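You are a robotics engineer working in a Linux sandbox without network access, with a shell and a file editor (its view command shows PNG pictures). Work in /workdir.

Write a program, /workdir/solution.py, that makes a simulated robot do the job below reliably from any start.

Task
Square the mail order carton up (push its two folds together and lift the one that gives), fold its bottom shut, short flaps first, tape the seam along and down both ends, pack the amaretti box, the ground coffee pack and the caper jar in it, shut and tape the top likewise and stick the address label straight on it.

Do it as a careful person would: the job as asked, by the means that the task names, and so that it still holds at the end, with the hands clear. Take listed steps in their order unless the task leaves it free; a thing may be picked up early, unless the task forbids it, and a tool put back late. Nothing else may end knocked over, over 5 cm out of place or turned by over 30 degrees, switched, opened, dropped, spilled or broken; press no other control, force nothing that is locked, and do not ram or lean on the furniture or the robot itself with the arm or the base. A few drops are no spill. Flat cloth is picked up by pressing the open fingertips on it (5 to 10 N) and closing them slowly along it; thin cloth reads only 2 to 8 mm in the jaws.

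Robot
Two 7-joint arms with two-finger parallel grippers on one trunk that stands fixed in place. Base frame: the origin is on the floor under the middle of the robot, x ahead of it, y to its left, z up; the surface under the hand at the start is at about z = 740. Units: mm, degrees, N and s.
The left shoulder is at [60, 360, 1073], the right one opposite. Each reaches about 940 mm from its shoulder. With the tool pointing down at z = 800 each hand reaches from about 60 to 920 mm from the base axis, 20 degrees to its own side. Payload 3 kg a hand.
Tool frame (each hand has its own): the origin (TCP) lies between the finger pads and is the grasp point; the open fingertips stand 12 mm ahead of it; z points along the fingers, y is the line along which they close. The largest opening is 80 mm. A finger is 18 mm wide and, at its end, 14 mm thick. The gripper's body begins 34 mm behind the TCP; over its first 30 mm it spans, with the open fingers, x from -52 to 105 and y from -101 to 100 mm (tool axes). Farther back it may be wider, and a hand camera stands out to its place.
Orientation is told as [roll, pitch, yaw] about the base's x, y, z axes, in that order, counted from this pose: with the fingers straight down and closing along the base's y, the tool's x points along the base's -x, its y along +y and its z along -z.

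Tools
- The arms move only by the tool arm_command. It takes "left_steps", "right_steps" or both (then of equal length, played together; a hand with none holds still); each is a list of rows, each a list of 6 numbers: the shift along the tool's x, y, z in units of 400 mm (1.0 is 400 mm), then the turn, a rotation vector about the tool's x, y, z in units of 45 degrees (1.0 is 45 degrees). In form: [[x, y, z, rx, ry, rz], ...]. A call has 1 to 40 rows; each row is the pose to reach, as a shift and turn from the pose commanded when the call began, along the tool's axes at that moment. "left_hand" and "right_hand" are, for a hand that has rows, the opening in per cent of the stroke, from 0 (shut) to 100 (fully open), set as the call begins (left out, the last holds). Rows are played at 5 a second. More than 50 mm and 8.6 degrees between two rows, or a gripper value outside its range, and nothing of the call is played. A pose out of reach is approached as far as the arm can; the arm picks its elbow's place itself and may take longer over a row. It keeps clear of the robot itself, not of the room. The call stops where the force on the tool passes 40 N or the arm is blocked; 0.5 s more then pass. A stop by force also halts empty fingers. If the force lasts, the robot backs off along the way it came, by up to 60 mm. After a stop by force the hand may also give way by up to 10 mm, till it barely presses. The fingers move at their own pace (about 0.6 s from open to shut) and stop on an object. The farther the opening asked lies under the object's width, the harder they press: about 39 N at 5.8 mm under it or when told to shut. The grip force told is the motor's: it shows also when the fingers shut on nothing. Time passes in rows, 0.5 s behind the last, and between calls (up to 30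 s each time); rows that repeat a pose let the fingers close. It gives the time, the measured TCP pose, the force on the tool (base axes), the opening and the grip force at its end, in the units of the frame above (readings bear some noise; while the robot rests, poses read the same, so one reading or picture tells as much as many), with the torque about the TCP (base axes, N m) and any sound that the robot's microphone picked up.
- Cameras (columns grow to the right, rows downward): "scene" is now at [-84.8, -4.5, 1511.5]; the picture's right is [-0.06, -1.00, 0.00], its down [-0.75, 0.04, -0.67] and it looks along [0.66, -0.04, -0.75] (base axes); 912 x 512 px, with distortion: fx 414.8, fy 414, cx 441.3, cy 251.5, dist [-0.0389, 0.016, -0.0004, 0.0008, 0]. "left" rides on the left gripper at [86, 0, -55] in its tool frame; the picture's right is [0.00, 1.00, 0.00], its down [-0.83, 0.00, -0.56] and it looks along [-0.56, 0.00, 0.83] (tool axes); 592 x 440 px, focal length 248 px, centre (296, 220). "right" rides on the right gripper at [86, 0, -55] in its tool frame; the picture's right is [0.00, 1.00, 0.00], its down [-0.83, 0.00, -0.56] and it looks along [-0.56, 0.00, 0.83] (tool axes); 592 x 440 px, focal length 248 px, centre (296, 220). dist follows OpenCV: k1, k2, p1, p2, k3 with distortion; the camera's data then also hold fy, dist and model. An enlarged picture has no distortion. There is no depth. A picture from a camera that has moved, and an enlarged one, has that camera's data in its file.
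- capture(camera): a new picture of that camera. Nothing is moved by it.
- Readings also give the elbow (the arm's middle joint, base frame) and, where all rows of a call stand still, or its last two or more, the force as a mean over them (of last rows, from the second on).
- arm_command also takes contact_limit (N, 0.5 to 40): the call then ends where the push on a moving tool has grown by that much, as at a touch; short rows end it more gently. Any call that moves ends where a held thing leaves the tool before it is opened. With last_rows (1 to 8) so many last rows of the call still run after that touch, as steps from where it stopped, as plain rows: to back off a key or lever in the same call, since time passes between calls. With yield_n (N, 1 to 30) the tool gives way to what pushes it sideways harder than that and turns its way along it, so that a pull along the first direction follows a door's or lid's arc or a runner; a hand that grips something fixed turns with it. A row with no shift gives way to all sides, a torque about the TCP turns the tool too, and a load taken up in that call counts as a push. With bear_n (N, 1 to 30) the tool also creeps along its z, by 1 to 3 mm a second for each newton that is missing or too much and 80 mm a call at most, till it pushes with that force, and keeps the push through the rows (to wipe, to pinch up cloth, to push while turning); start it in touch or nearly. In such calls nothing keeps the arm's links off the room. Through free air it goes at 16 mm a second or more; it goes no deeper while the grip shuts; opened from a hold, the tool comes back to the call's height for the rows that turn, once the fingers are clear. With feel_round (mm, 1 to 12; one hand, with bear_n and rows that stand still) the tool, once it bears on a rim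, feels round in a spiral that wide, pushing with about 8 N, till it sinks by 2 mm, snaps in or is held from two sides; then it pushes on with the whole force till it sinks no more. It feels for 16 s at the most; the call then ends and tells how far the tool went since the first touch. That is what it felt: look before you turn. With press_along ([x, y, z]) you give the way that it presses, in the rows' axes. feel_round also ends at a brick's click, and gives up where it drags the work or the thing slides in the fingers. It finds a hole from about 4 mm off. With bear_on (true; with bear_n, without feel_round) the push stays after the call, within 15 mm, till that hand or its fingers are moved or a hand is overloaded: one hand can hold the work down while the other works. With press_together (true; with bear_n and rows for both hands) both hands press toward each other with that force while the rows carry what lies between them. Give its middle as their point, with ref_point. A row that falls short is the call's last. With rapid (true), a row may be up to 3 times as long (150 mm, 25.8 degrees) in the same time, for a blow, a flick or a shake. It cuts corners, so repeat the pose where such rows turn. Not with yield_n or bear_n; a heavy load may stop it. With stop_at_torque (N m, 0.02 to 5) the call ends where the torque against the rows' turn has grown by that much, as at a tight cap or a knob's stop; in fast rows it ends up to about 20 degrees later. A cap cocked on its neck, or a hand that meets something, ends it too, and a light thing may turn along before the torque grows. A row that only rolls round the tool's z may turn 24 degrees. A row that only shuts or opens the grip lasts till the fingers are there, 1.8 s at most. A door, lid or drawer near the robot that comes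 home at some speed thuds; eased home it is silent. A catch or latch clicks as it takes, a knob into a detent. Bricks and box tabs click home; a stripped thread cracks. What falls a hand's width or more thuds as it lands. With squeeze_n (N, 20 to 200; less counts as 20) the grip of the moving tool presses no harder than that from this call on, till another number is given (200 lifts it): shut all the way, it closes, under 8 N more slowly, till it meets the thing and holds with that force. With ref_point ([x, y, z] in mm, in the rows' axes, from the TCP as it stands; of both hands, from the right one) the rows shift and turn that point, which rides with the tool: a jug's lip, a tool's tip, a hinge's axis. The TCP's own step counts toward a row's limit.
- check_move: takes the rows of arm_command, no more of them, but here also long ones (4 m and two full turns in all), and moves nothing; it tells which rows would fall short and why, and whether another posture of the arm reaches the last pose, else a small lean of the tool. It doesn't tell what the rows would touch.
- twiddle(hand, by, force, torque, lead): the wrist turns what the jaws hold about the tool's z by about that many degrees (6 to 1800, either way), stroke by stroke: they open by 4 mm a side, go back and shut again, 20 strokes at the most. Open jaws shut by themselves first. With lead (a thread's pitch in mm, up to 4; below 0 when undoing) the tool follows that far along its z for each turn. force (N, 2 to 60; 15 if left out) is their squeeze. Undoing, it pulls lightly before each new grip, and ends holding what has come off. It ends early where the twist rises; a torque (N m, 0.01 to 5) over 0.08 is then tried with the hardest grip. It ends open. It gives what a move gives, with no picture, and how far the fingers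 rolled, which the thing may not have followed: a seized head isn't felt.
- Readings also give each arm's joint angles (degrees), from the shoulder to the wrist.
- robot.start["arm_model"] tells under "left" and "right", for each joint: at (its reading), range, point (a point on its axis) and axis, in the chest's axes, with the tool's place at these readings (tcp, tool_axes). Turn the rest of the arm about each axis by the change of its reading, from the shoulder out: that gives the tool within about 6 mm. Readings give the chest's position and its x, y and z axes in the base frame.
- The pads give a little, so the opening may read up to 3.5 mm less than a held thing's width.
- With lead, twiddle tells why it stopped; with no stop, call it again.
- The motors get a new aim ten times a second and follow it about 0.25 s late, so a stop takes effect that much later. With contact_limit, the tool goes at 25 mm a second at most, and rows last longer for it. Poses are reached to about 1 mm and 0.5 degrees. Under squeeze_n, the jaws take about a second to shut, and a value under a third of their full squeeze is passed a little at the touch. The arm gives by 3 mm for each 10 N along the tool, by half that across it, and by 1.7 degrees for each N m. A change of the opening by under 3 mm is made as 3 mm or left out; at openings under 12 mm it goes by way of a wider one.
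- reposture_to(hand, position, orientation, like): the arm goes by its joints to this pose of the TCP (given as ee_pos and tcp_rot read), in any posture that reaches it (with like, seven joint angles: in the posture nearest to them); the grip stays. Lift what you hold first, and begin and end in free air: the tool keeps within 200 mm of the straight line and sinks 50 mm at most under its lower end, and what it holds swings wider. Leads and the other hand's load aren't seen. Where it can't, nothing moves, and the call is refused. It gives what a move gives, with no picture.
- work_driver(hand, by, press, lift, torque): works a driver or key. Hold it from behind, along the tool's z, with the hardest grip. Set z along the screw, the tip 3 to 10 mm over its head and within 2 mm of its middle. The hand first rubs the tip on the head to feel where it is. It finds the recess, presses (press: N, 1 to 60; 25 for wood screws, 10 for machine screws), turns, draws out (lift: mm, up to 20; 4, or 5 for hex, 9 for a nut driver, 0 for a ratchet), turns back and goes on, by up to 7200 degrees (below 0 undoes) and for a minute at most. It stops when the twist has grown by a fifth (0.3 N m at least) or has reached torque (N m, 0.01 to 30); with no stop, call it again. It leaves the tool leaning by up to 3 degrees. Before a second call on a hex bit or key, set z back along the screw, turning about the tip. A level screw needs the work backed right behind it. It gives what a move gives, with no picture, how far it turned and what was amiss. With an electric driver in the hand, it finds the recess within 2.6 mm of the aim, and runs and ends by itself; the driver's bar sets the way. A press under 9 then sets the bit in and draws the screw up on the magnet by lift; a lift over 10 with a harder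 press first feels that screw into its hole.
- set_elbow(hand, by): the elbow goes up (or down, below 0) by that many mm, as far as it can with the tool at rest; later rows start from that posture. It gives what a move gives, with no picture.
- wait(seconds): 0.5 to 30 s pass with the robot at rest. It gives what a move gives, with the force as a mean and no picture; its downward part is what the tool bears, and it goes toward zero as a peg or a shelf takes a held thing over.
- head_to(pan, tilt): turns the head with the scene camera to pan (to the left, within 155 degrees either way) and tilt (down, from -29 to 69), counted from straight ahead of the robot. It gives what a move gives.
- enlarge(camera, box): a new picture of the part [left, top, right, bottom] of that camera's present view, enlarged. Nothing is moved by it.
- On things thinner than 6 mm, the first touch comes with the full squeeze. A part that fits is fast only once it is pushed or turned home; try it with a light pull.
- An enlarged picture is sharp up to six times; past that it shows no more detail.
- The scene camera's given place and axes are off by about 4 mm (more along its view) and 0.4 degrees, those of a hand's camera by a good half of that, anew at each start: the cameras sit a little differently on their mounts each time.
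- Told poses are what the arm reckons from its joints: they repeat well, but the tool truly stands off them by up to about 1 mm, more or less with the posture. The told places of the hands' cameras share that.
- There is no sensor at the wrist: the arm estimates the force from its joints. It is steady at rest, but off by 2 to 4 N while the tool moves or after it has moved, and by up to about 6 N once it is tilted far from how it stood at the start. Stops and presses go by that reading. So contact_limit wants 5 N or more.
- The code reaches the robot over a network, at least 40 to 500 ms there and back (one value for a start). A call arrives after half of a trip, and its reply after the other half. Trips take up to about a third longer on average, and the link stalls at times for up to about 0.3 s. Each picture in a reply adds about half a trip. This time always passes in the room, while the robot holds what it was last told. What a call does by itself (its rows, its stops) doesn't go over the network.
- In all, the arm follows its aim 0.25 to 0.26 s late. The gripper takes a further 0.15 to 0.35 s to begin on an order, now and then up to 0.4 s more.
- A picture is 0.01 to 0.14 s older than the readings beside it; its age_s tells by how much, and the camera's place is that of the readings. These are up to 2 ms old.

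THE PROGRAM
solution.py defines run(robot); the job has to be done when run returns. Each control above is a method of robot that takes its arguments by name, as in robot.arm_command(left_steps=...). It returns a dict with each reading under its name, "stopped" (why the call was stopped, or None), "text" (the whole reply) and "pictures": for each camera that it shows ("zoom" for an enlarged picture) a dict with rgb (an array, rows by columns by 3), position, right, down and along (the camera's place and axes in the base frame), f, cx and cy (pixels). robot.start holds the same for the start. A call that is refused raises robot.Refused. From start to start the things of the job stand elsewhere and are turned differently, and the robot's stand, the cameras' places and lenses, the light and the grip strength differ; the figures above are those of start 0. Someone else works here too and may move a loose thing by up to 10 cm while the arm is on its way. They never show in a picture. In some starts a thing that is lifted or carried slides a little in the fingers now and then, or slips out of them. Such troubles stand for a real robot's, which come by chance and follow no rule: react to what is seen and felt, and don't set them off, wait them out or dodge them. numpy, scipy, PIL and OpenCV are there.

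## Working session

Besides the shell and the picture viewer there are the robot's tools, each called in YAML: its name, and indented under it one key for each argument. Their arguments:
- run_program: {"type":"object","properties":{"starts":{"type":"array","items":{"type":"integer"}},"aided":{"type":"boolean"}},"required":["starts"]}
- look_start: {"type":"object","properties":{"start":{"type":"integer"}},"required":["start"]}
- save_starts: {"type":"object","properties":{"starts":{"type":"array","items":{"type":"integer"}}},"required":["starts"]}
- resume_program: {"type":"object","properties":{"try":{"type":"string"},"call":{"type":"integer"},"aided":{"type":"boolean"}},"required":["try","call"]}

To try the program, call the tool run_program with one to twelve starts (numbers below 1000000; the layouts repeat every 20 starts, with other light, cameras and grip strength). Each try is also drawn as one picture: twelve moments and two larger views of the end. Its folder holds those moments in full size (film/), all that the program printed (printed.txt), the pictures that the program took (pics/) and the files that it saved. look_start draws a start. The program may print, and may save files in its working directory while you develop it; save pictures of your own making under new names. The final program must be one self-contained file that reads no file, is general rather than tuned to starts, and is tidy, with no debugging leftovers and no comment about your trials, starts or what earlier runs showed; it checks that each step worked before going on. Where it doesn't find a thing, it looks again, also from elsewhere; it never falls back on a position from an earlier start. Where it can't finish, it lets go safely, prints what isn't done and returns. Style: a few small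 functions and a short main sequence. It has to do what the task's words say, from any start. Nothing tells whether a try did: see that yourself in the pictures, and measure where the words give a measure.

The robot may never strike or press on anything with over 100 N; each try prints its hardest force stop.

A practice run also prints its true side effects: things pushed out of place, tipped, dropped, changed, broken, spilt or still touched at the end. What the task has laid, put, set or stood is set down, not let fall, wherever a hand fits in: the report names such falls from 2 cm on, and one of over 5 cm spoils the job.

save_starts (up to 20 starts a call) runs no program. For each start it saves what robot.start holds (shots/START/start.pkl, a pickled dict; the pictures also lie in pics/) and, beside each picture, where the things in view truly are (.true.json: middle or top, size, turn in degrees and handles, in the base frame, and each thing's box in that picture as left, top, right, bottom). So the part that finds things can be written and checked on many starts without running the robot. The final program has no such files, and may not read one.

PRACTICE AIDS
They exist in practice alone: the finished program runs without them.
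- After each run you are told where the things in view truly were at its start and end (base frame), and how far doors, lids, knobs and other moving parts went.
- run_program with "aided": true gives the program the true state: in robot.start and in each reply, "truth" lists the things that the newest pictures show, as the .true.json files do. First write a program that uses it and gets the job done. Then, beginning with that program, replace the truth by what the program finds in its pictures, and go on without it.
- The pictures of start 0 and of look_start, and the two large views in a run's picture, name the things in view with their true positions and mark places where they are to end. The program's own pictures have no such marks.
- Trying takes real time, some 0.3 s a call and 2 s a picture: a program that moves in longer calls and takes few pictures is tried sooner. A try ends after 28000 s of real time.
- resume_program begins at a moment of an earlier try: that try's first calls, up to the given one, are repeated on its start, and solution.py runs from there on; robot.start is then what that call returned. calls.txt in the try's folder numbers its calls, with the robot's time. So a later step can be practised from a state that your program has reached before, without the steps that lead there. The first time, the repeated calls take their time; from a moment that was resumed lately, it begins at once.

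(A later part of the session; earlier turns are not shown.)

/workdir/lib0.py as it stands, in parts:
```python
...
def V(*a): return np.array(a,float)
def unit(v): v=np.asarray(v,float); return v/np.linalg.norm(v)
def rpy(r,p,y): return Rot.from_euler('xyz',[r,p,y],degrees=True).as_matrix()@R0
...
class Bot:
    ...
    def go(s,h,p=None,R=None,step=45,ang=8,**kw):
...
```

run_program:
  starts: [0]
  aided: true

```text
start 0: the program ran to its end; ended at 21 s after 18 calls; force stops 0; side effects: none; picture: runs/002_start0/film.png
truly, at the start (base frame, mm): amaretti box middle [455.0, 7.0, 765.0], turned 80.0 degrees; mail order carton inside top [608.0, -127.0, 818.0], turned -147.0 degrees; ground coffee pack middle [563.0, 95.0, 762.0], turned -106.0 degrees; caper jar middle [456.0, 168.0, 770.0], turned 99.0 degrees; address label middle [725.0, 44.0, 815.0], turned -100.0 degrees; label feeder middle [751.0, 40.0, 777.0], turned -100.0 degrees; mail order carton back top flap middle [561.0, -329.0, 751.0], turned to 0.0 degrees (shut 90.0, open 0.0); mail order carton back wall middle [510.0, -251.0, 751.0], turned to 178.0 degrees (shut 90.0, open 0.0); mail order carton left bottom flap middle [615.0, -74.0, 748.0], turned to 0.0 degrees (shut 90.0, open 0.0); mail order carton front top flap middle [687.0, -247.0, 742.0], turned to 0.0 degrees (shut 90.0, open 0.0); mail order carton right wall middle [480.0, -271.0, 744.0], turned to 2.0 degrees (shut 90.0, open 0.0); mail order carton left top flap middle [714.0, -224.0, 748.0], turned to 0.0 degrees (shut 90.0, open 0.0); mail order carton left wall middle [664.0, -149.0, 748.0], turned to 2.0 degrees (shut 90.0, open 0.0); mail order carton front bottom flap middle [583.0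, -90.0, 742.0], turned to 0.0 degrees (shut 90.0, open 0.0); mail order carton back bottom flap middle [458.0, -173.0, 751.0], turned to 0.0 degrees (shut 90.0, open 0.0); red tape gun middle [632.0, -575.0, 769.0], turned 22.0 degrees
truly, at the end (base frame, mm): amaretti box middle [455.0, 7.0, 765.0], turned 80.0 degrees; mail order carton inside top [608.0, -127.0, 818.0], turned -147.0 degrees; ground coffee pack middle [563.0, 95.0, 762.0], turned -106.0 degrees; caper jar middle [456.0, 168.0, 770.0], turned 99.0 degrees; address label middle [725.0, 44.0, 815.0], turned -100.0 degrees; label feeder middle [751.0, 40.0, 777.0], turned -100.0 degrees; red tape gun middle [632.0, -575.0, 769.0], turned 22.0 degrees; mail order carton back top flap middle [561.0, -329.0, 751.0], turned to 0.0 degrees (shut 90.0, open 0.0); mail order carton left bottom flap middle [615.0, -74.0, 748.0], turned to 0.0 degrees (shut 90.0, open 0.0); mail order carton front bottom flap middle [583.0, -90.0, 742.0], turned to 0.0 degrees (shut 90.0, open 0.0); mail order carton left wall middle [664.0, -149.0, 748.0], turned to 2.0 degrees (shut 90.0, open 0.0); mail order carton front top flap middle [687.0, -247.0, 742.0], turned to 0.0 degrees (shut 90.0, open 0.0); mail order carton right wall middle [480.0, -271.0, 744.0], turned to 2.0 degrees (shut 90.0, open 0.0); mail order carton back wall middle [510.0, -251.0, 751.0], turned to 178.0 degrees (shut 90.0, open 0.0); mail order carton left top flap middle [714.0, -224.0, 748.0], turned to 0.0 degrees (shut 90.0, open 0.0); mail order carton back bottom flap middle [458.0, -173.0, 751.0], turned to 0.0 degrees (shut 90.0, open 0.0)
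truly, parts that move: mail order carton back top flap turns from 90 (shut) to 0 (open) degrees: 0 at the start, 0 to 0 on the way, 0 at the end; mail order carton back wall turns from 90 (shut) to 0 (open) degrees: 178 at the start, 178 to 178 on the way, 178 at the end; mail order carton left bottom flap turns from 90 (shut) to 0 (open) degrees: 0 at the start, 0 to 0 on the way, 0 at the end; mail order carton front top flap turns from 90 (shut) to 0 (open) degrees: 0 at the start, 0 to 0 on the way, 0 at the end; mail order carton right wall turns from 90 (shut) to 0 (open) degrees: 2 at the start, 2 to 2 on the way, 2 at the end; mail order carton left top flap turns from 90 (shut) to 0 (open) degrees: 0 at the start, 0 to 0 on the way, 0 at the end; mail order carton left wall turns from 90 (shut) to 0 (open) degrees: 2 at the start, 2 to 2 on the way, 2 at the end; mail order carton front bottom flap turns from 90 (shut) to 0 (open) degrees: 0 at the start, 0 to 0 on the way, 0 at the end

right_tcp_rot: [0.0, 0.0, 0.0]
right_ft_force: [0.3, -1.0, 0.6]
right_ft_torque: [0.09, -0.03, -0.04]
right_opening: 80.1
right_finger_force: 0.1
right_joint angles: [-6.3, -25.0, -12.1, 139.4, -5.6, 65.2, -15.0]
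right_elbow: [-2.0, -371.0, 1393.1]
right joints allow a turn about the tool's z of: [190.0, -240.0]
chest position: [0.0, 0.1, 1072.8]
chest axes: [[1.0, 0.0, 0.0], [0.0, 1.0, 0.0], [0.0, 0.0, 1.0]]
head pan, tilt: [-3.3, 48.3]
dict_keys(['stopped', 'text', 'clock', 'left_ee_pos', 'left_tcp_rot', 'left_ft_force', 'left_ft_torque', 'left_opening', 'left_finger_force', 'left_joint angles', 'left_elbow', 'right_ee_pos', 'right_tcp_rot', 'right_ft_force', 'right_ft_torque', 'right_opening', 'right_finger_force', 'right_joint angles', 'right_elbow', "right joints allow a turn about the tool's z of", 'chest position', 'chest axes', 'head pan, tilt', 'truth', 'pictures']) dict_keys([])
3.89 times; it has an f, cx and cy of its own
clock: 15.0
left_ee_pos: [450.0, 399.9, 1100.1]
left_tcp_rot: [0.0, -0.1, 0.1]
left_ft_force: [1.7, 0.3, -0.9]
left_ft_torque: [-0.17, 0.05, -0.06]
left_opening: 80.1
left_finger_force: 0.1
left_joint angles: [1.3, -29.0, -6.4, 143.1, -3.4, 65.7, -2.8]
left_elbow: [-21.0, 371.0, 1389.0]
right_ee_pos: [629.7, -520.3, 900.3]
right_tcp_rot: [-30.0, 0.1, 0.1]
right_ft_force: [0.1, 0.5, -2.2]
right_ft_torque: [-0.04, -0.08, -0.12]
right_opening: 80.1
right_finger_force: 0.1
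right_joint angles: [1.9, 20.9, -12.7, 120.2, -39.8, 41.2, 20.9]
right_elbow: [248.9, -372.0, 1339.1]
right joints allow a turn about the tool's z of: [160.0, -240.0]
chest position: [0.0, 0.1, 1072.8]
chest axes: [[1.0, 0.0, 0.0], [0.0, 1.0, 0.0], [0.0, 0.0, 1.0]]
head pan, tilt: [-3.3, 48.3]
clock: 20.7
left_ee_pos: [719.8, 130.1, 859.9]
left_tcp_rot: [-0.2, 0.1, -90.1]
left_ft_force: [1.0, -0.3, 0.2]
left_ft_torque: [-0.25, -0.07, 0.0]
left_opening: 80.1
left_finger_force: 0.0
left_joint angles: [2.4, 42.9, 20.4, 90.1, -17.9, 50.5, -60.8]
left_elbow: [329.9, 319.9, 1252.0]
right_ee_pos: [629.4, -521.2, 899.8]
right_tcp_rot: [-30.0, 0.1, 0.1]
right_ft_force: [2.6, 1.5, -1.4]
right_ft_torque: [-0.03, 0.18, -0.18]
right_opening: 80.1
right_finger_force: 0.0
right_joint angles: [1.8, 21.0, -12.8, 120.2, -39.9, 41.1, 20.9]
right_elbow: [248.9, -372.0, 1339.1]
left joints allow a turn about the tool's z of: [160.0, -210.0]
chest position: [-0.1, 0.2, 1072.8]
chest axes: [[1.0, 0.0, 0.0001], [0.0, 1.0, -0.0001], [-0.0001, 0.0001, 1.0]]
head pan, tilt: [-3.3, 48.3]
```

```bash
cd /workdir; ls -R runs/002_start0 | head -70; head -5 runs/002_start0/printed.txt; cat runs/002_start0/calls.txt | cut -c1-200
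```

```text
runs/002_start0:
calls.txt
film
film.png
pics
printed.txt
solution.py

runs/002_start0/film:
00_0s.png
01_0s.png
02_8s.png
03_8s.png
04_8s.png
05_15s.png
06_15s.png
07_21s.png
08_21s.png
09_21s.png
10_21s.png
11_21s.png

runs/002_start0/pics:
000_left.json
000_left.png
000_right.json
000_right.png
000_scene.json
000_scene.png
003_zoom.json
003_zoom.png
004_zoom.json
004_zoom.png
005_zoom.json
005_zoom.png
008_right.json
008_right.png
009_zoom.json
009_zoom.png
011_right.json
011_right.png
013_right.json
013_right.png
016_right.json
016_right.png
018_left.json
018_left.png
021_left.json
021_left.png
/workdir/runs/002_start0 ['.link', 'solution.py', 'printed.txt', 'pics']
clock: 2.5
left_ee_pos: [642.1, 182.6, 1000.6]
left_tcp_rot: [0.0, -0.1, 0.1]
left_ft_force: [1.3, 0.4, 0.1]
1 2.5 s arm_command
2 4.5 s arm_command
3 4.5 s enlarge
4 4.6 s enlarge
5 4.7 s enlarge
6 7.9 s arm_command
7 8.0 s capture
8 8.0 s enlarge
9 11.2 s arm_command
10 11.4 s capture
11 12.6 s arm_command
12 12.7 s capture
13 15.0 s arm_command
14 15.1 s capture
15 17.6 s arm_command
16 17.7 s capture
17 20.7 s arm_command
18 20.7 s capture
```

View /workdir/runs/002_start0/film.png

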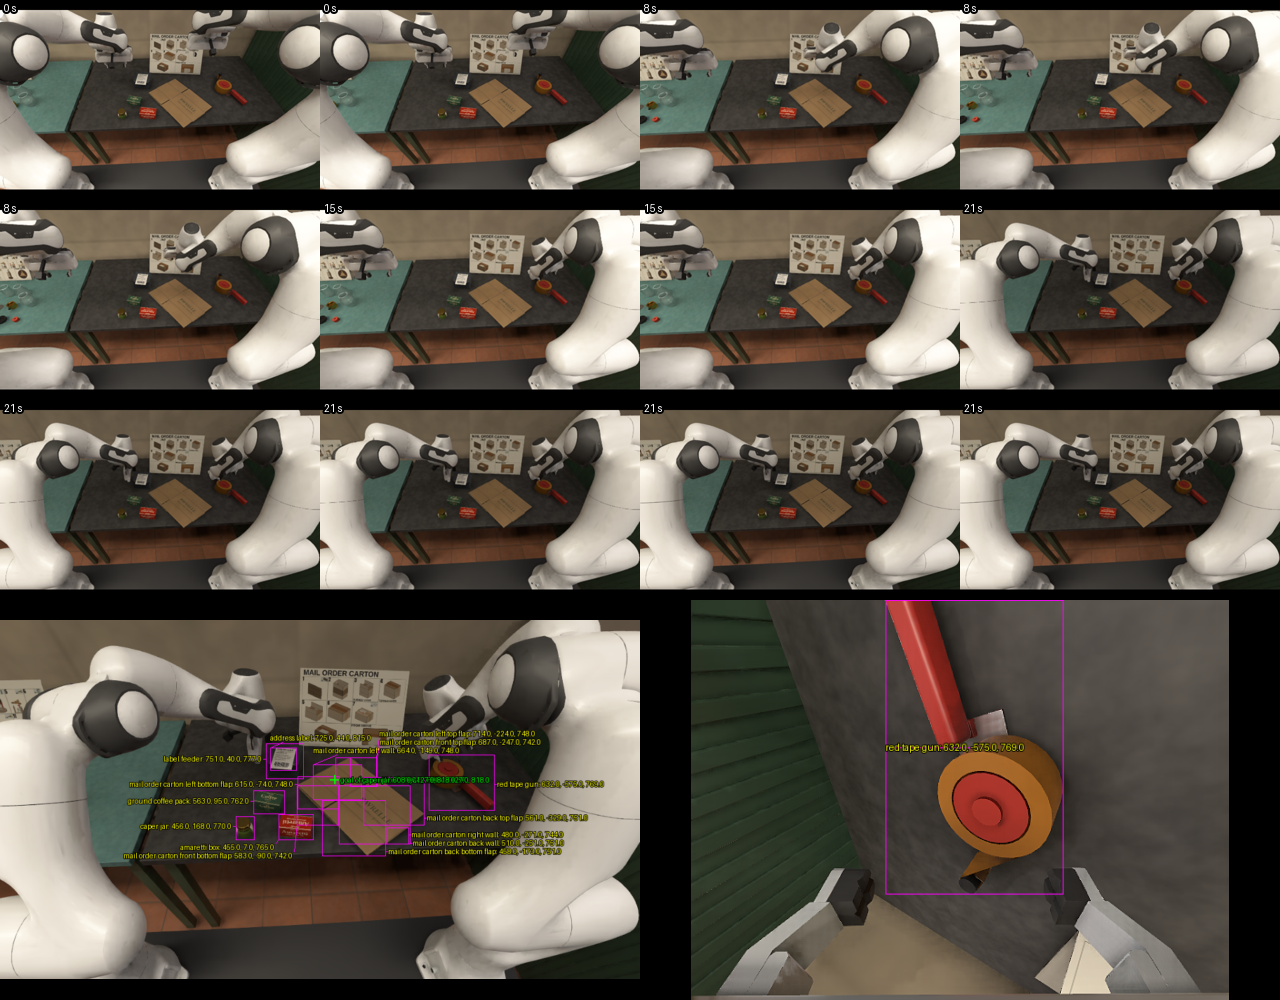

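View /workdir/runs/002_start0/pics/003_zoom.png

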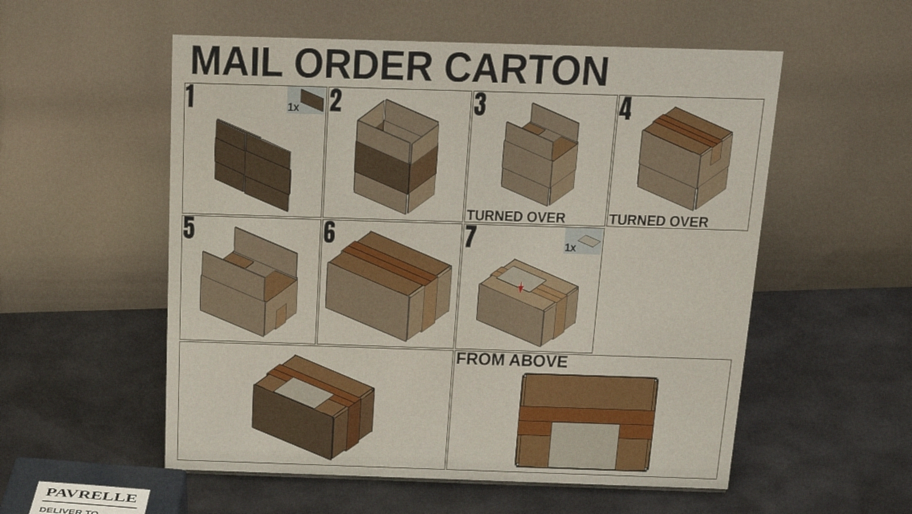

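```bash
cd /workdir; cat > mont.py <<'E'
import sys
from PIL import Image, ImageDraw
# mont.py out cols width files...
out,cols,w=sys.argv[1],int(sys.argv[2]),int(sys.argv[3]); fs=sys.argv[4:]
ims=[Image.open(f).convert('RGB') for f in fs]
ims=[i.resize((w,int(i.height*w/i.width)),Image.LANCZOS) for i in ims]
rows=[ims[i:i+cols] for i in range(0,len(ims),cols)]
H=sum(max(i.height for i in r) for r in rows)
W=Image.new('RGB',(cols*w,H)); y=0; k=0
for r in rows:
    for j,i in enumerate(r):
        W.paste(i,(j*w,y)); ImageDraw.Draw(W).text((j*w+3,y+2),fs[k].split('/')[-1],fill=(255,255,0)); k+=1
    y+=max(i.height for i in r)
W.save(out)
E
P=runs/002_start0/pics; python3 mont.py v/m.png 3 592 $P/004_zoom.png $P/005_zoom.png $P/008_right.png $P/011_right.png $P/013_right.png $P/016_right.png $P/018_left.png $P/021_left.png $P/009_zoom.png
```

```text
(no output)
```

View /workdir/v/m.png

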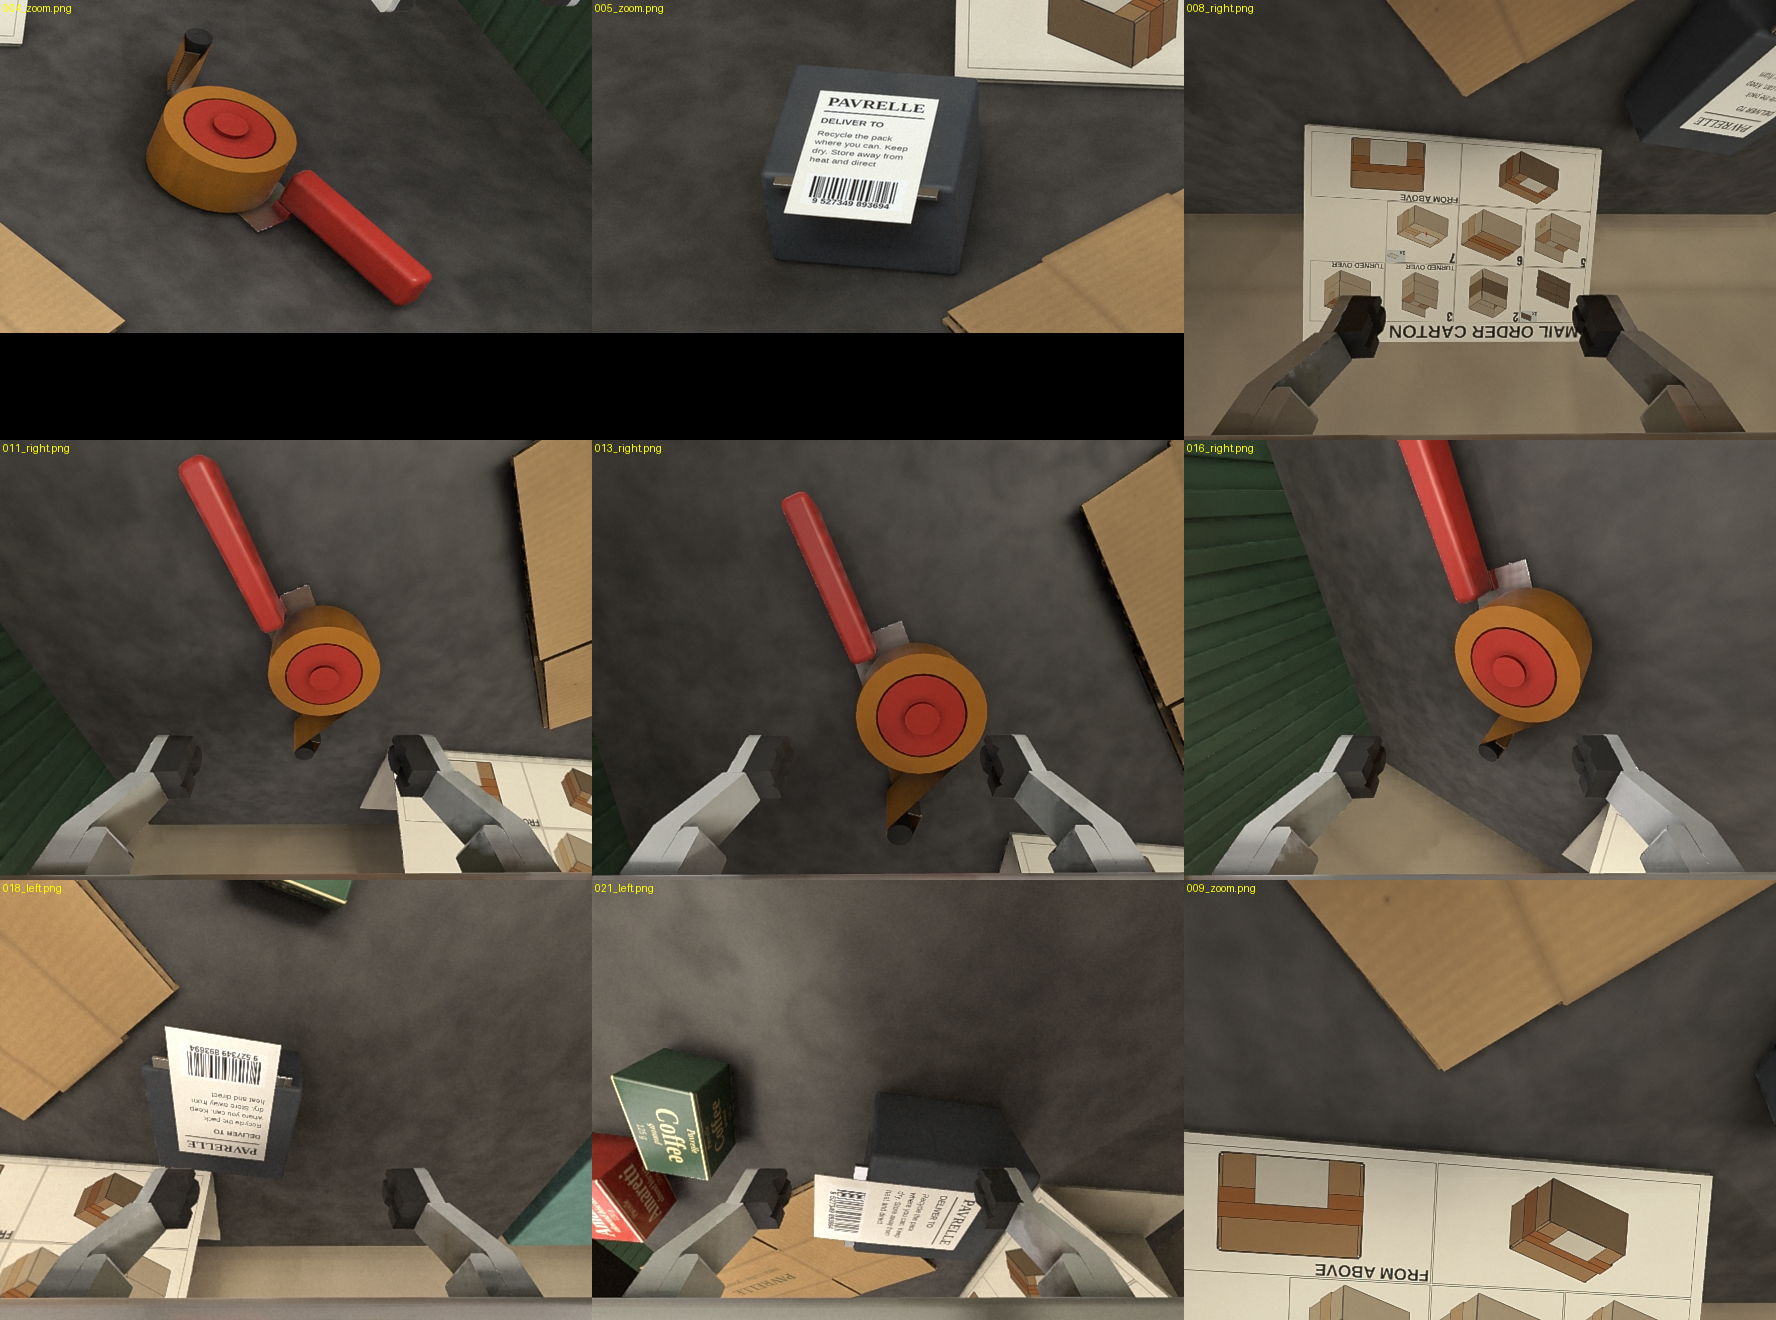

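```bash
cd /workdir; python3 -c "
import json,glob
T={}
for f in glob.glob('shots/9/pics/*.true.json'):
    for t in json.load(open(f))['things']: T[t['name']]=t
for n,t in sorted(T.items()):
    t.pop('box',0); print(t)
"
cat lib0.py - > solution.py <<'E'
def lookat(cam,target,up=(0,0,1)):
    # tool pose such that the hand camera sits at cam and looks at target (picture down = toward the fingers)
    al=unit(V(*target)-V(*cam)); dn=V(*up); dn=unit(dn-al*(dn@al)); rt=np.cross(dn,al)
    C=np.c_[rt,dn,al]; Ct=np.c_[[0,1,0],[-.827,0,-.562],[-.562,0,.827]]
    R=Rot.from_matrix(C@Ct.T).as_matrix()
    return V(*cam)-R@V(86,0,-55),R
def run(robot):
    b=Bot(robot)
    b.go('right',(450,-500,1100))
    b.go('left',(450,400,1100))
    def shot(cam,t,up,box=(196,140,396,300)):
        p,R=lookat(cam,t,up)
        r=b.go('right',p,R); print(p,r['right_ee_pos'],r['right_tcp_rot'],r['right_joint angles'])
        robot.capture(camera='right'); robot.enlarge(camera='right',box=list(box))
    shot((640,-570,1020),(640,-570,770),(1,0,0),(146,20,446,420))
    shot((750,-520,960),(750,-520,770),(1,0,0))
    shot((750,-470,940),(750,-520,770),(0,1,0.1))
    shot((730,-400,900),(750,-520,770),(0,0,1))
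    b.go('right',(750,-520,1050),rpy(0,0,-90))
    b.go('right',(750,-520,1050),rpy(0,0,0))
    shot((780,-640,900),(750,-520,770),(0,0,1))
    b.go('right',(750,-520,1050),rpy(0,0,0))
    shot((620,-420,900),(740,-520,770),(0,0,1))
E
```

```text
{'name': 'address label', 'centre': [665.0, 150.0, 815.0], 'size': [76.0, 114.0, 0.0], 'yaw': -90.0, 'tilt': 0, 'foot_top_z': [814.0, 816.0]}
{'name': 'amaretti box', 'centre': [468.0, 77.0, 765.0], 'size': [100.0, 52.0, 50.0], 'yaw': 88.0, 'tilt': 0, 'foot_top_z': [740.0, 790.0]}
{'name': 'caper jar', 'centre': [576.0, 191.0, 770.0], 'size': [52.0, 52.0, 60.0], 'yaw': 104.0, 'tilt': 0, 'foot_top_z': [740.0, 800.0]}
{'name': 'ground coffee pack', 'centre': [444.0, 243.0, 762.0], 'size': [90.0, 48.0, 45.0], 'yaw': -133.0, 'tilt': 0, 'foot_top_z': [740.0, 785.0]}
{'name': 'label feeder', 'centre': [691.0, 150.0, 777.0], 'size': [120.0, 118.0, 75.0], 'yaw': -90.0, 'tilt': 0, 'foot_top_z': [740.0, 815.0]}
{'name': 'mail order carton', 'centre': [560.0, -135.0, 742.0], 'size': [220.0, 111.0, 4.0], 'yaw': -90.0, 'tilt': 0, 'foot_top_z': [740.0, 743.0]}
{'name': 'mail order carton back bottom flap', 'centre': [466.0, -285.0, 751.0], 'handles': [[436.0, -321.0, 751.0]], 'moves': 'turns', 'axis': [0.0, -1.0, 0.0], 'pivot': [504.0, -285.0, 751.0], 'now': 0.0, 'shut_open': [90.0, 0.0]}
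{'name': 'mail order carton back top flap', 'centre': [654.0, -285.0, 751.0], 'handles': [[684.0, -285.0, 751.0]], 'moves': 'turns', 'axis': [0.0, 1.0, 0.0], 'pivot': [616.0, -285.0, 751.0], 'now': 0.0, 'shut_open': [90.0, 0.0]}
{'name': 'mail order carton back wall', 'centre': [560.0, -285.0, 751.0], 'moves': 'turns', 'axis': [-1.0, 0.0, 0.0], 'pivot': [560.0, -395.0, 749.0], 'now': 178.0, 'shut_open': [90.0, 0.0]}
{'name': 'mail order carton front bottom flap', 'centre': [466.0, -135.0, 742.0], 'handles': [[436.0, -99.0, 742.0]], 'moves': 'turns', 'axis': [0.0, 1.0, 0.0], 'pivot': [504.0, -135.0, 742.0], 'now': 0.0, 'shut_open': [90.0, 0.0]}
{'name': 'mail order carton front top flap', 'centre': [654.0, -135.0, 742.0], 'handles': [[684.0, -135.0, 742.0]], 'moves': 'turns', 'axis': [0.0, -1.0, 0.0], 'pivot': [616.0, -135.0, 742.0], 'now': 0.0, 'shut_open': [90.0, 0.0]}
{'name': 'mail order carton inside', 'top': [510.0, -135.0, 818.0], 'size': [208.0, 138.0], 'yaw': -90.0}
{'name': 'mail order carton left bottom flap', 'centre': [470.0, -100.0, 748.0], 'handles': [[440.0, -124.0, 749.0]], 'moves': 'turns', 'axis': [0.0, -1.0, 0.03], 'pivot': [508.0, -100.0, 748.0], 'now': 0.0, 'shut_open': [90.0, 0.0]}
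{'name': 'mail order carton left top flap', 'centre': [650.0, -100.0, 748.0], 'handles': [[680.0, -100.0, 748.0]], 'moves': 'turns', 'axis': [0.0, 1.0, -0.03], 'pivot': [612.0, -100.0, 748.0], 'now': 0.0, 'shut_open': [90.0, 0.0]}
{'name': 'mail order carton left wall', 'centre': [560.0, -100.0, 748.0], 'moves': 'turns', 'axis': [-1.0, 0.0, 0.0], 'pivot': [560.0, -175.0, 749.0], 'now': 2.0, 'shut_open': [90.0, 0.0]}
```

run_program:
  starts: [0]

```text
start 0: the program ran to its end; ended at 30 s after 23 calls; force stops 0; side effects: none; picture: runs/003_start0/film.png
truly, at the start (base frame, mm): amaretti box middle [455.0, 7.0, 765.0], turned 80.0 degrees; mail order carton inside top [608.0, -127.0, 818.0], turned -147.0 degrees; ground coffee pack middle [563.0, 95.0, 762.0], turned -106.0 degrees; caper jar middle [456.0, 168.0, 770.0], turned 99.0 degrees; address label middle [725.0, 44.0, 815.0], turned -100.0 degrees; label feeder middle [751.0, 40.0, 777.0], turned -100.0 degrees; mail order carton back top flap middle [561.0, -329.0, 751.0], turned to 0.0 degrees (shut 90.0, open 0.0); mail order carton back wall middle [510.0, -251.0, 751.0], turned to 178.0 degrees (shut 90.0, open 0.0); mail order carton left bottom flap middle [615.0, -74.0, 748.0], turned to 0.0 degrees (shut 90.0, open 0.0); mail order carton front top flap middle [687.0, -247.0, 742.0], turned to 0.0 degrees (shut 90.0, open 0.0); mail order carton right wall middle [480.0, -271.0, 744.0], turned to 2.0 degrees (shut 90.0, open 0.0); mail order carton left top flap middle [714.0, -224.0, 748.0], turned to 0.0 degrees (shut 90.0, open 0.0); mail order carton left wall middle [664.0, -149.0, 748.0], turned to 2.0 degrees (shut 90.0, open 0.0); mail order carton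 front bottom flap middle [583.0, -90.0, 742.0], turned to 0.0 degrees (shut 90.0, open 0.0); mail order carton back bottom flap middle [458.0, -173.0, 751.0], turned to 0.0 degrees (shut 90.0, open 0.0); red tape gun middle [632.0, -575.0, 769.0], turned 22.0 degrees
truly, at the end (base frame, mm): amaretti box middle [455.0, 7.0, 765.0], turned 80.0 degrees; mail order carton inside top [608.0, -127.0, 818.0], turned -147.0 degrees; ground coffee pack middle [563.0, 95.0, 762.0], turned -106.0 degrees; caper jar middle [456.0, 168.0, 770.0], turned 99.0 degrees; address label middle [725.0, 44.0, 815.0], turned -100.0 degrees; red tape gun middle [632.0, -575.0, 769.0], turned 22.0 degrees; mail order carton back top flap middle [561.0, -329.0, 751.0], turned to 0.0 degrees (shut 90.0, open 0.0); mail order carton right wall middle [480.0, -271.0, 744.0], turned to 2.0 degrees (shut 90.0, open 0.0); mail order carton front top flap middle [687.0, -247.0, 742.0], turned to 0.0 degrees (shut 90.0, open 0.0); mail order carton back wall middle [510.0, -251.0, 751.0], turned to 178.0 degrees (shut 90.0, open 0.0); mail order carton left top flap middle [714.0, -224.0, 748.0], turned to 0.0 degrees (shut 90.0, open 0.0); mail order carton left wall middle [664.0, -149.0, 748.0], turned to 2.0 degrees (shut 90.0, open 0.0); mail order carton back bottom flap middle [458.0, -173.0, 751.0], turned to 0.0 degrees (shut 90.0, open 0.0); carton leaflet middle [959.0, -234.0, 873.0], turned -96.0 degrees
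truly, parts that move: mail order carton back top flap turns from 90 (shut) to 0 (open) degrees: 0 at the start, 0 to 0 on the way, 0 at the end; mail order carton back wall turns from 90 (shut) to 0 (open) degrees: 178 at the start, 178 to 178 on the way, 178 at the end; mail order carton left bottom flap turns from 90 (shut) to 0 (open) degrees: 0 at the start, 0 to 0 on the way, 0 at the end; mail order carton front top flap turns from 90 (shut) to 0 (open) degrees: 0 at the start, 0 to 0 on the way, 0 at the end; mail order carton right wall turns from 90 (shut) to 0 (open) degrees: 2 at the start, 2 to 2 on the way, 2 at the end; mail order carton left top flap turns from 90 (shut) to 0 (open) degrees: 0 at the start, 0 to 0 on the way, 0 at the end; mail order carton left wall turns from 90 (shut) to 0 (open) degrees: 2 at the start, 2 to 2 on the way, 2 at the end; mail order carton front bottom flap turns from 90 (shut) to 0 (open) degrees: 0 at the start, 0 to 0 on the way, 0 at the end
[ 680.21656484 -570.          926.17234996] [679.9, -570.0, 926.6] [-0.1, 34.3, -0.2] [-9.4, 53.9, -11.4, 56.2, -1.4, 103.2, -18.7]
[ 790.21656484 -520.          866.17234996] [709.9, -556.2, 909.1] [-0.2, 34.1, -0.2] [-11.4, 73.4, -10.5, 22.7, 0.4, 117.0, -17.2]
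[ 750.         -457.8926182   838.63722919] [669.5, -494.0, 881.4] [-0.1, 50.7, 90.0] [11.7, 32.1, -14.6, 109.5, -56.3, 55.1, -50.4]
[ 745.36722222 -492.20333333  858.97081766] [664.6, -528.2, 901.5] [0.3, -8.9, -80.8] [9.6, 26.5, -24.9, 113.0, 4.2, 39.1, 64.9]
[ 757.24720572 -548.9888229   859.74734797] [677.1, -584.9, 902.4] [0.0, -9.4, 104.3] [-20.1, 32.6, -1.9, 96.6, 10.4, 56.8, -132.3]
[ 695.16678958 -482.63899132  870.89140142] [615.0, -518.6, 913.0] [0.2, -16.3, -40.0] [7.6, 14.7, -22.7, 132.0, -3.9, 19.6, 29.7]
```

```bash
cd /workdir; P=runs/003_start0/pics; ls $P/*.png; python3 mont.py v/m.png 3 592 $(ls $P/*right.png | tail -n +2)
```

```text
runs/003_start0/pics/000_left.png
runs/003_start0/pics/000_right.png
runs/003_start0/pics/000_scene.png
runs/003_start0/pics/005_right.png
runs/003_start0/pics/006_zoom.png
runs/003_start0/pics/008_right.png
runs/003_start0/pics/009_zoom.png
runs/003_start0/pics/011_right.png
runs/003_start0/pics/012_zoom.png
runs/003_start0/pics/015_right.png
runs/003_start0/pics/017_zoom.png
runs/003_start0/pics/022_right.png
runs/003_start0/pics/023_zoom.png
runs/003_start0/pics/027_right.png
runs/003_start0/pics/028_zoom.png
```

View /workdir/v/m.png

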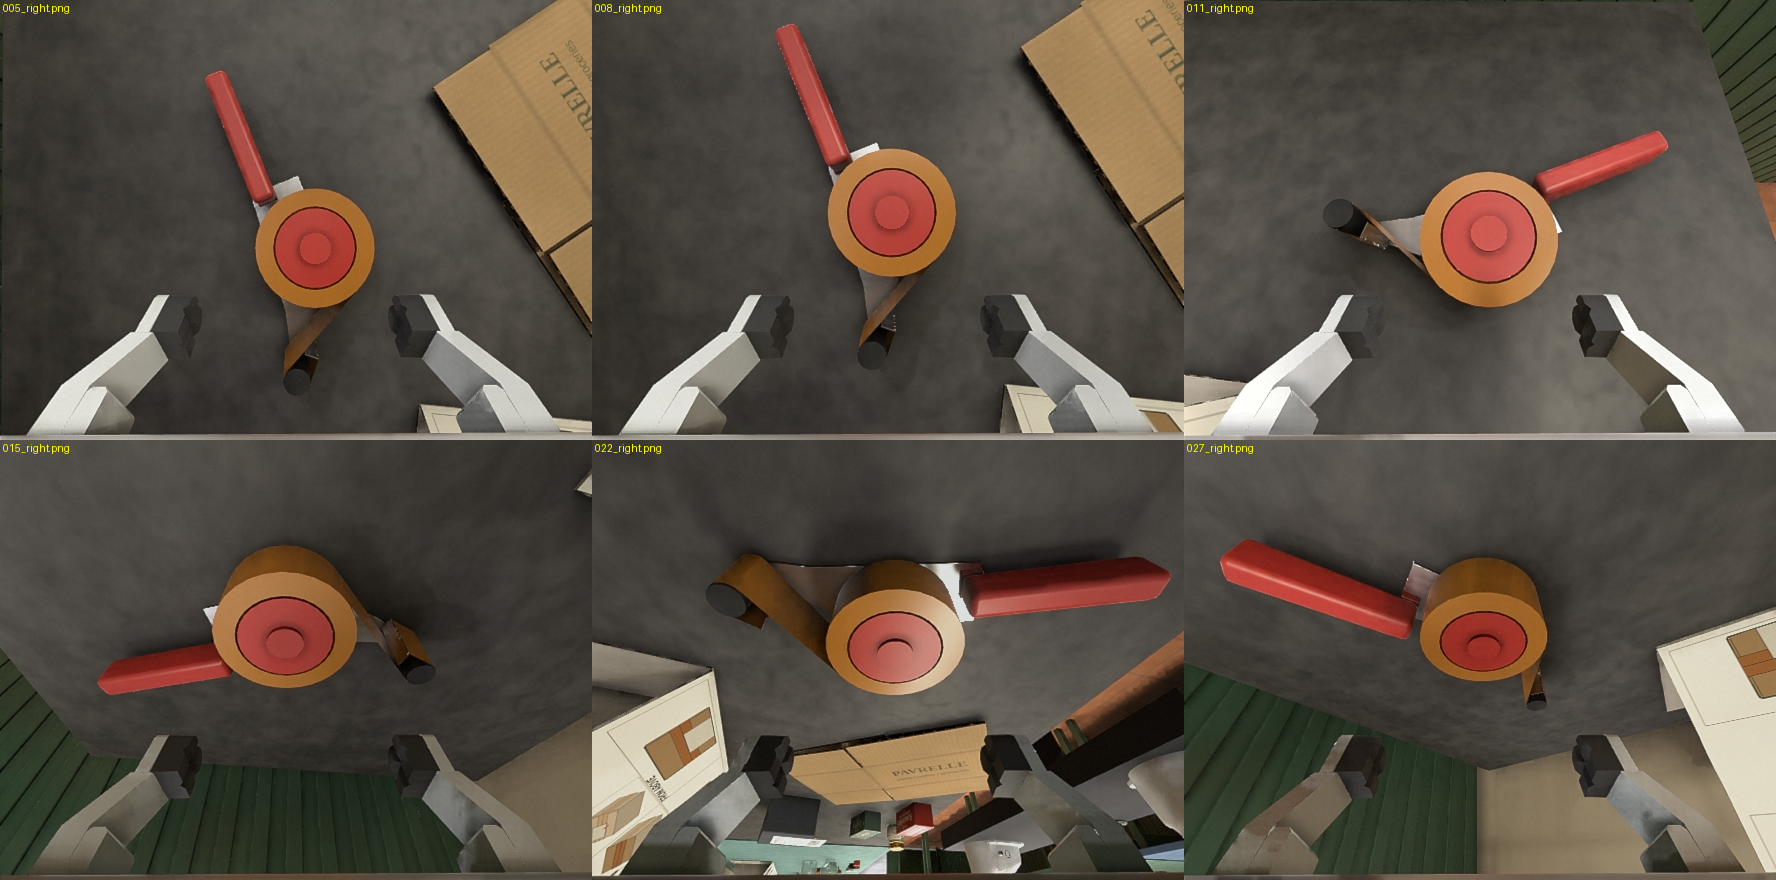

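```bash
cd /workdir; cat > lib0.py <<'E'
import numpy as np, cv2, time, json
from scipy.spatial.transform import Rotation as Rot
np.set_printoptions(precision=1,suppress=True,linewidth=200)
R0=np.diag([-1.,1,-1])
X,Y,Z=np.eye(3)
L,Rr='left','right'
def V(*a): return np.array(a,float)
def unit(v): v=np.asarray(v,float); return v/np.linalg.norm(v)
def rpy(r,p,y): return Rot.from_euler('xyz',[r,p,y],degrees=True).as_matrix()@R0
def rot(axis,deg): return Rot.from_rotvec(unit(axis)*np.radians(deg)).as_matrix()
def frame(z,y):
    z=unit(z); y=np.asarray(y,float); y=unit(y-z*(y@z)); return np.c_[np.cross(y,z),y,z]
def angle(A,B): return np.degrees(Rot.from_matrix(A@B.T).magnitude())
def lerp(a,b,t):
    return a[0]+(b[0]-a[0])*t, Rot.from_rotvec(Rot.from_matrix(b[1]@a[1].T).as_rotvec()*t).as_matrix()@a[1]
class Bot:
    def __init__(s,robot):
        s.r=robot; s.last=robot.start; s.cmd={}; s.T={}; s.n=0
        for h in (L,Rr): s.cmd[h]=s.pose(h)
        s.note(robot.start)
    def note(s,r):
        s.n+=1
        for t in r.get('truth') or []: s.T[t['name'].replace('mail order carton ','')]=t
        return r
    def pose(s,h): return V(*s.last[h+'_ee_pos']), rpy(*s.last[h+'_tcp_rot'])
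    def rows(s,h,poses):
        p0,Ra=s.cmd[h]
        return [list(map(float,np.r_[Ra.T@(p-p0)/400,Rot.from_matrix(Ra.T@R).as_rotvec(degrees=True)/45])) for p,R in poses]
    def path(s,step=45,ang=8,quiet=False,**kw):
        W={h:[s.cmd[h]]+[(V(*p),R) for p,R in kw.pop(h)] for h in (L,Rr) if h in kw}
        P={h:[] for h in W}
        for i in range(1,len(next(iter(W.values())))):
            n=int(max(max(1,np.ceil(np.linalg.norm(w[i][0]-w[i-1][0])/step-1e-6),np.ceil(angle(w[i][1],w[i-1][1])/ang-1e-6)) for w in W.values()))
            for h,w in W.items(): P[h]+=[lerp(w[i-1],w[i],k/n) for k in range(1,n+1)]
        for i in range(0,len(next(iter(P.values()))),40):
            s.last=s.note(s.r.arm_command(**{h+'_steps':s.rows(h,P[h][i:i+40]) for h in P},**kw))
            for h in P:
                s.cmd[h]=P[h][i:i+40][-1]; m=s.pose(h)
                if s.last['stopped'] or np.linalg.norm(m[0]-s.cmd[h][0])>12 or angle(m[1],s.cmd[h][1])>6 or 'bear_n' in kw:
                    if 'bear_n' not in kw and 'contact_limit' not in kw: print('  resync',h,s.cmd[h][0],m[0],round(angle(m[1],s.cmd[h][1]),1))
                    s.cmd[h]=m
            extra=s.last['text'].split('clock:')[0].strip()
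            if s.last['stopped'] or extra: print('  [%d]'%(s.n-1),extra[:400] or s.last['stopped'])
            if s.last['stopped']: break
        return s.last
    def go(s,h,p=None,R=None,hand=None,**kw):
        p0,Ra=s.cmd[h]
        if hand is not None: kw[h+'_hand']=hand/0.8
        return s.path(**{h:[(p0 if p is None else p,Ra if R is None else R)]},**kw)
    def by(s,h,d,**kw): return s.go(h,s.cmd[h][0]+V(*d),**kw)
    def grip(s,h,mm,rows=4,**kw): return s.path(**{h:[s.cmd[h]]*rows,h+'_hand':mm/0.8},**kw)
    def repost(s,h,p,R,like=None):
        o=Rot.from_matrix(R@R0.T).as_euler('xyz',degrees=True)
        kw={} if like is None else {'like':[float(a) for a in like]}
        s.last=s.note(s.r.reposture_to(hand=h,position=[float(a) for a in p],orientation=[float(a) for a in o],**kw)); s.cmd[h]=s.pose(h); return s.last
    def wait(s,t): s.last=s.note(s.r.wait(seconds=t)); return s.last
    def snap(s,cam='scene',box=None):
        r=s.note(s.r.capture(camera=cam) if box is None else s.r.enlarge(camera=cam,box=[int(a) for a in box]))
        return next(iter(r['pictures'].values()))
    def st(s,tag='',hands=(L,Rr)):
        print('[%d] %s t=%.1f'%(s.n-1,tag,s.last['clock']),' | '.join('%s p%s r%s F%s o%.1f'%(h[0],V(*s.last[h+'_ee_pos']),V(*s.last[h+'_tcp_rot']).round(),V(*s.last[h+'_ft_force']),s.last[h+'_opening']) for h in hands))
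    def joints(s): print('   q',V(*s.last['left_joint angles']).round(),V(*s.last['right_joint angles']).round())
    def carton(s):
        o=[]
        for n,t in sorted(s.T.items()):
            if 'now' in t: o.append('%s=%d'%(''.join(w[0] for w in n.split()),t['now']))
        t=s.T.get('mail order carton'); i=s.T.get('inside')
        print('   ',' '.join(o),t and (t['centre'],t['yaw'],t['tilt']),i and (i['top'],i['yaw']))
def proj(c,P):
    d=np.asarray(P,float)-c['position']; z=d@c['along']
    return np.stack([c['cx']+c['f']*(d@c['right'])/z,c['cy']+c['f']*(d@c['down'])/z],-1)
def lookat(cam,target,up=(0,0,1)):
    al=unit(V(*target)-V(*cam)); dn=V(*up); dn=unit(dn-al*(dn@al)); rt=np.cross(dn,al)
    C=np.c_[rt,dn,al]; Ct=np.c_[[0,1,0],[-.827,0,-.562],[-.562,0,.827]]
    R=Rot.from_matrix(C@Ct.T).as_matrix()
    return V(*cam)-R@V(86,0,-55),R
E
cat lib0.py - > solution.py <<'E'
def run(robot):
    t0=time.time()
    b=Bot(robot)
    b.go('right',(450,-500,1100))
    b.go('left',(450,400,1100))
    def shot(cam,t,up,w=60):
        p,R=lookat(cam,t,up)
        r=b.go('right',p,R); b.st('',[Rr]); b.joints()
        c=b.snap('right'); u,v=proj(c,t); b.snap('right',(u-w,v-w*.75,u+w,v+w*.75))
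    N=(752,-575,770)
    shot((650,-570,1000),(650,-570,770),(1,0,0),180)
    b.go(Rr,(650,-570,1000),rpy(0,0,-90))
    shot((745,-570,950),N,(0,-1,0),50)
    shot((745,-470,900),N,(0,0,1),50)
    b.go(Rr,(650,-570,1000),rpy(0,0,-90))
    b.go(Rr,(550,-150,1050),rpy(0,0,0))
    # look at the gripper
    b.go(L,(550,120,1000),rpy(0,0,0))
    b.go(Rr,(550,-200,1000),rpy(90,0,0))
    b.st(); b.joints()
    b.snap(Rr); b.snap(L)
    b.go(L,(550,120,1000),rpy(0,0,-90),hand=0)
    b.snap(Rr); b.snap('scene',(300,50,540,230))
    print(time.time()-t0)
E
```

```text
(no output)
```

run_program:
  starts: [0]

```text
start 0: the program ran to its end; ended at 29 s after 21 calls; force stops 0; side effects: none; picture: runs/004_start0/film.png
truly, at the start (base frame, mm): amaretti box middle [455.0, 7.0, 765.0], turned 80.0 degrees; mail order carton inside top [608.0, -127.0, 818.0], turned -147.0 degrees; ground coffee pack middle [563.0, 95.0, 762.0], turned -106.0 degrees; caper jar middle [456.0, 168.0, 770.0], turned 99.0 degrees; address label middle [725.0, 44.0, 815.0], turned -100.0 degrees; label feeder middle [751.0, 40.0, 777.0], turned -100.0 degrees; mail order carton back top flap middle [561.0, -329.0, 751.0], turned to 0.0 degrees (shut 90.0, open 0.0); mail order carton back wall middle [510.0, -251.0, 751.0], turned to 178.0 degrees (shut 90.0, open 0.0); mail order carton left bottom flap middle [615.0, -74.0, 748.0], turned to 0.0 degrees (shut 90.0, open 0.0); mail order carton front top flap middle [687.0, -247.0, 742.0], turned to 0.0 degrees (shut 90.0, open 0.0); mail order carton right wall middle [480.0, -271.0, 744.0], turned to 2.0 degrees (shut 90.0, open 0.0); mail order carton left top flap middle [714.0, -224.0, 748.0], turned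 to 0.0 degrees (shut 90.0, open 0.0); mail order carton left wall middle [664.0, -149.0, 748.0], turned to 2.0 degrees (shut 90.0, open 0.0); mail order carton front bottom flap middle [583.0, -90.0, 742.0], turned to 0.0 degrees (shut 90.0, open 0.0); mail order carton back bottom flap middle [458.0, -173.0, 751.0], turned to 0.0 degrees (shut 90.0, open 0.0); red tape gun middle [632.0, -575.0, 769.0], turned 22.0 degrees
truly, at the end (base frame, mm): amaretti box middle [455.0, 7.0, 765.0], turned 80.0 degrees; mail order carton inside top [608.0, -127.0, 818.0], turned -147.0 degrees; ground coffee pack middle [563.0, 95.0, 762.0], turned -106.0 degrees; caper jar middle [456.0, 168.0, 770.0], turned 99.0 degrees; address label middle [725.0, 44.0, 815.0], turned -100.0 degrees; mail order carton back wall middle [510.0, -251.0, 751.0], turned to 178.0 degrees (shut 90.0, open 0.0); mail order carton back bottom flap middle [458.0, -173.0, 751.0], turned to 0.0 degrees (shut 90.0, open 0.0); mail order carton right wall middle [480.0, -271.0, 744.0], turned to 2.0 degrees (shut 90.0, open 0.0); mail order carton left wall middle [664.0, -149.0, 748.0], turned to 2.0 degrees (shut 90.0, open 0.0); mail order carton back top flap middle [561.0, -329.0, 751.0], turned to 0.0 degrees (shut 90.0, open 0.0); mail order carton right bottom flap middle [431.0, -195.0, 744.0], turned to -0.0 degrees (shut 90.0, open 0.0); mail order carton front bottom flap middle [583.0, -90.0, 742.0], turned to 0.0 degrees (shut 90.0, open 0.0); mail order carton left bottom flap middle [615.0, -74.0, 748.0], turned to 0.0 degrees (shut 90.0, open 0.0); mail order carton front top flap middle [687.0, -247.0, 742.0], turned to 0.0 degrees (shut 90.0, open 0.0); mail order carton left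 top flap middle [714.0, -224.0, 748.0], turned to 0.0 degrees (shut 90.0, open 0.0); label feeder middle [751.0, 40.0, 777.0], turned -100.0 degrees
truly, parts that move: mail order carton back top flap turns from 90 (shut) to 0 (open) degrees: 0 at the start, 0 to 0 on the way, 0 at the end; mail order carton back wall turns from 90 (shut) to 0 (open) degrees: 178 at the start, 178 to 178 on the way, 178 at the end; mail order carton left bottom flap turns from 90 (shut) to 0 (open) degrees: 0 at the start, 0 to 0 on the way, 0 at the end; mail order carton front top flap turns from 90 (shut) to 0 (open) degrees: 0 at the start, 0 to 0 on the way, 0 at the end; mail order carton right wall turns from 90 (shut) to 0 (open) degrees: 2 at the start, 2 to 2 on the way, 2 at the end; mail order carton left top flap turns from 90 (shut) to 0 (open) degrees: 0 at the start, 0 to 0 on the way, 0 at the end; mail order carton left wall turns from 90 (shut) to 0 (open) degrees: 2 at the start, 2 to 2 on the way, 2 at the end; mail order carton front bottom flap turns from 90 (shut) to 0 (open) degrees: 0 at the start, 0 to 0 on the way, 0 at the end
[3]  t=7.5 r p[ 690.1 -570.2  906.9] r[ 0. 34. -0.] F[-0.4 -0.1 -1.6] o80.1
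   q [  1. -29.  -6. 143.  -3.  66.  -3.] [-10.  58. -11.  51.  -1. 104. -18.]
[7]  t=13.0 r p[ 748.7 -612.1  857.6] r[  3.  32. -89.] F[-0.9 -0.1  0.4] o80.1
   q [  1. -29.  -6. 143.  -3.  66.  -3.] [-21.  59. -11.  60.  39.  80.  48.]
[10]  t=14.7 r p[ 750.6 -561.1  852.3] r[ -0.  -5. -86.] F[-0.2 -1.9 -1. ] o80.1
   q [  1. -29.  -6. 143.  -3.  66.  -3.] [  5.  48. -26.  86.  19.  50.  62.]
[16]  t=25.0 l p[ 550.   120.8 1001. ] r[ 0. -0.  0.] F[0.8 0.8 0.9] o80.1 | r p[ 550.2 -199.4 1001.1] r[90. -0.  0.] F[-2.   2.8  1.3] o80.1
   q [ 14.   4.  12. 124.  -1.  51.  27.] [ 20.  18. -27. 131.  89. 100. -58.]
29.127951860427856
```

```bash
cd /workdir; P=runs/004_start0/pics; python3 mont.py v/m.png 3 592 $(ls $P/*.png | tail -n +4 | grep -v 004_right)
```

```text
(no output)
```

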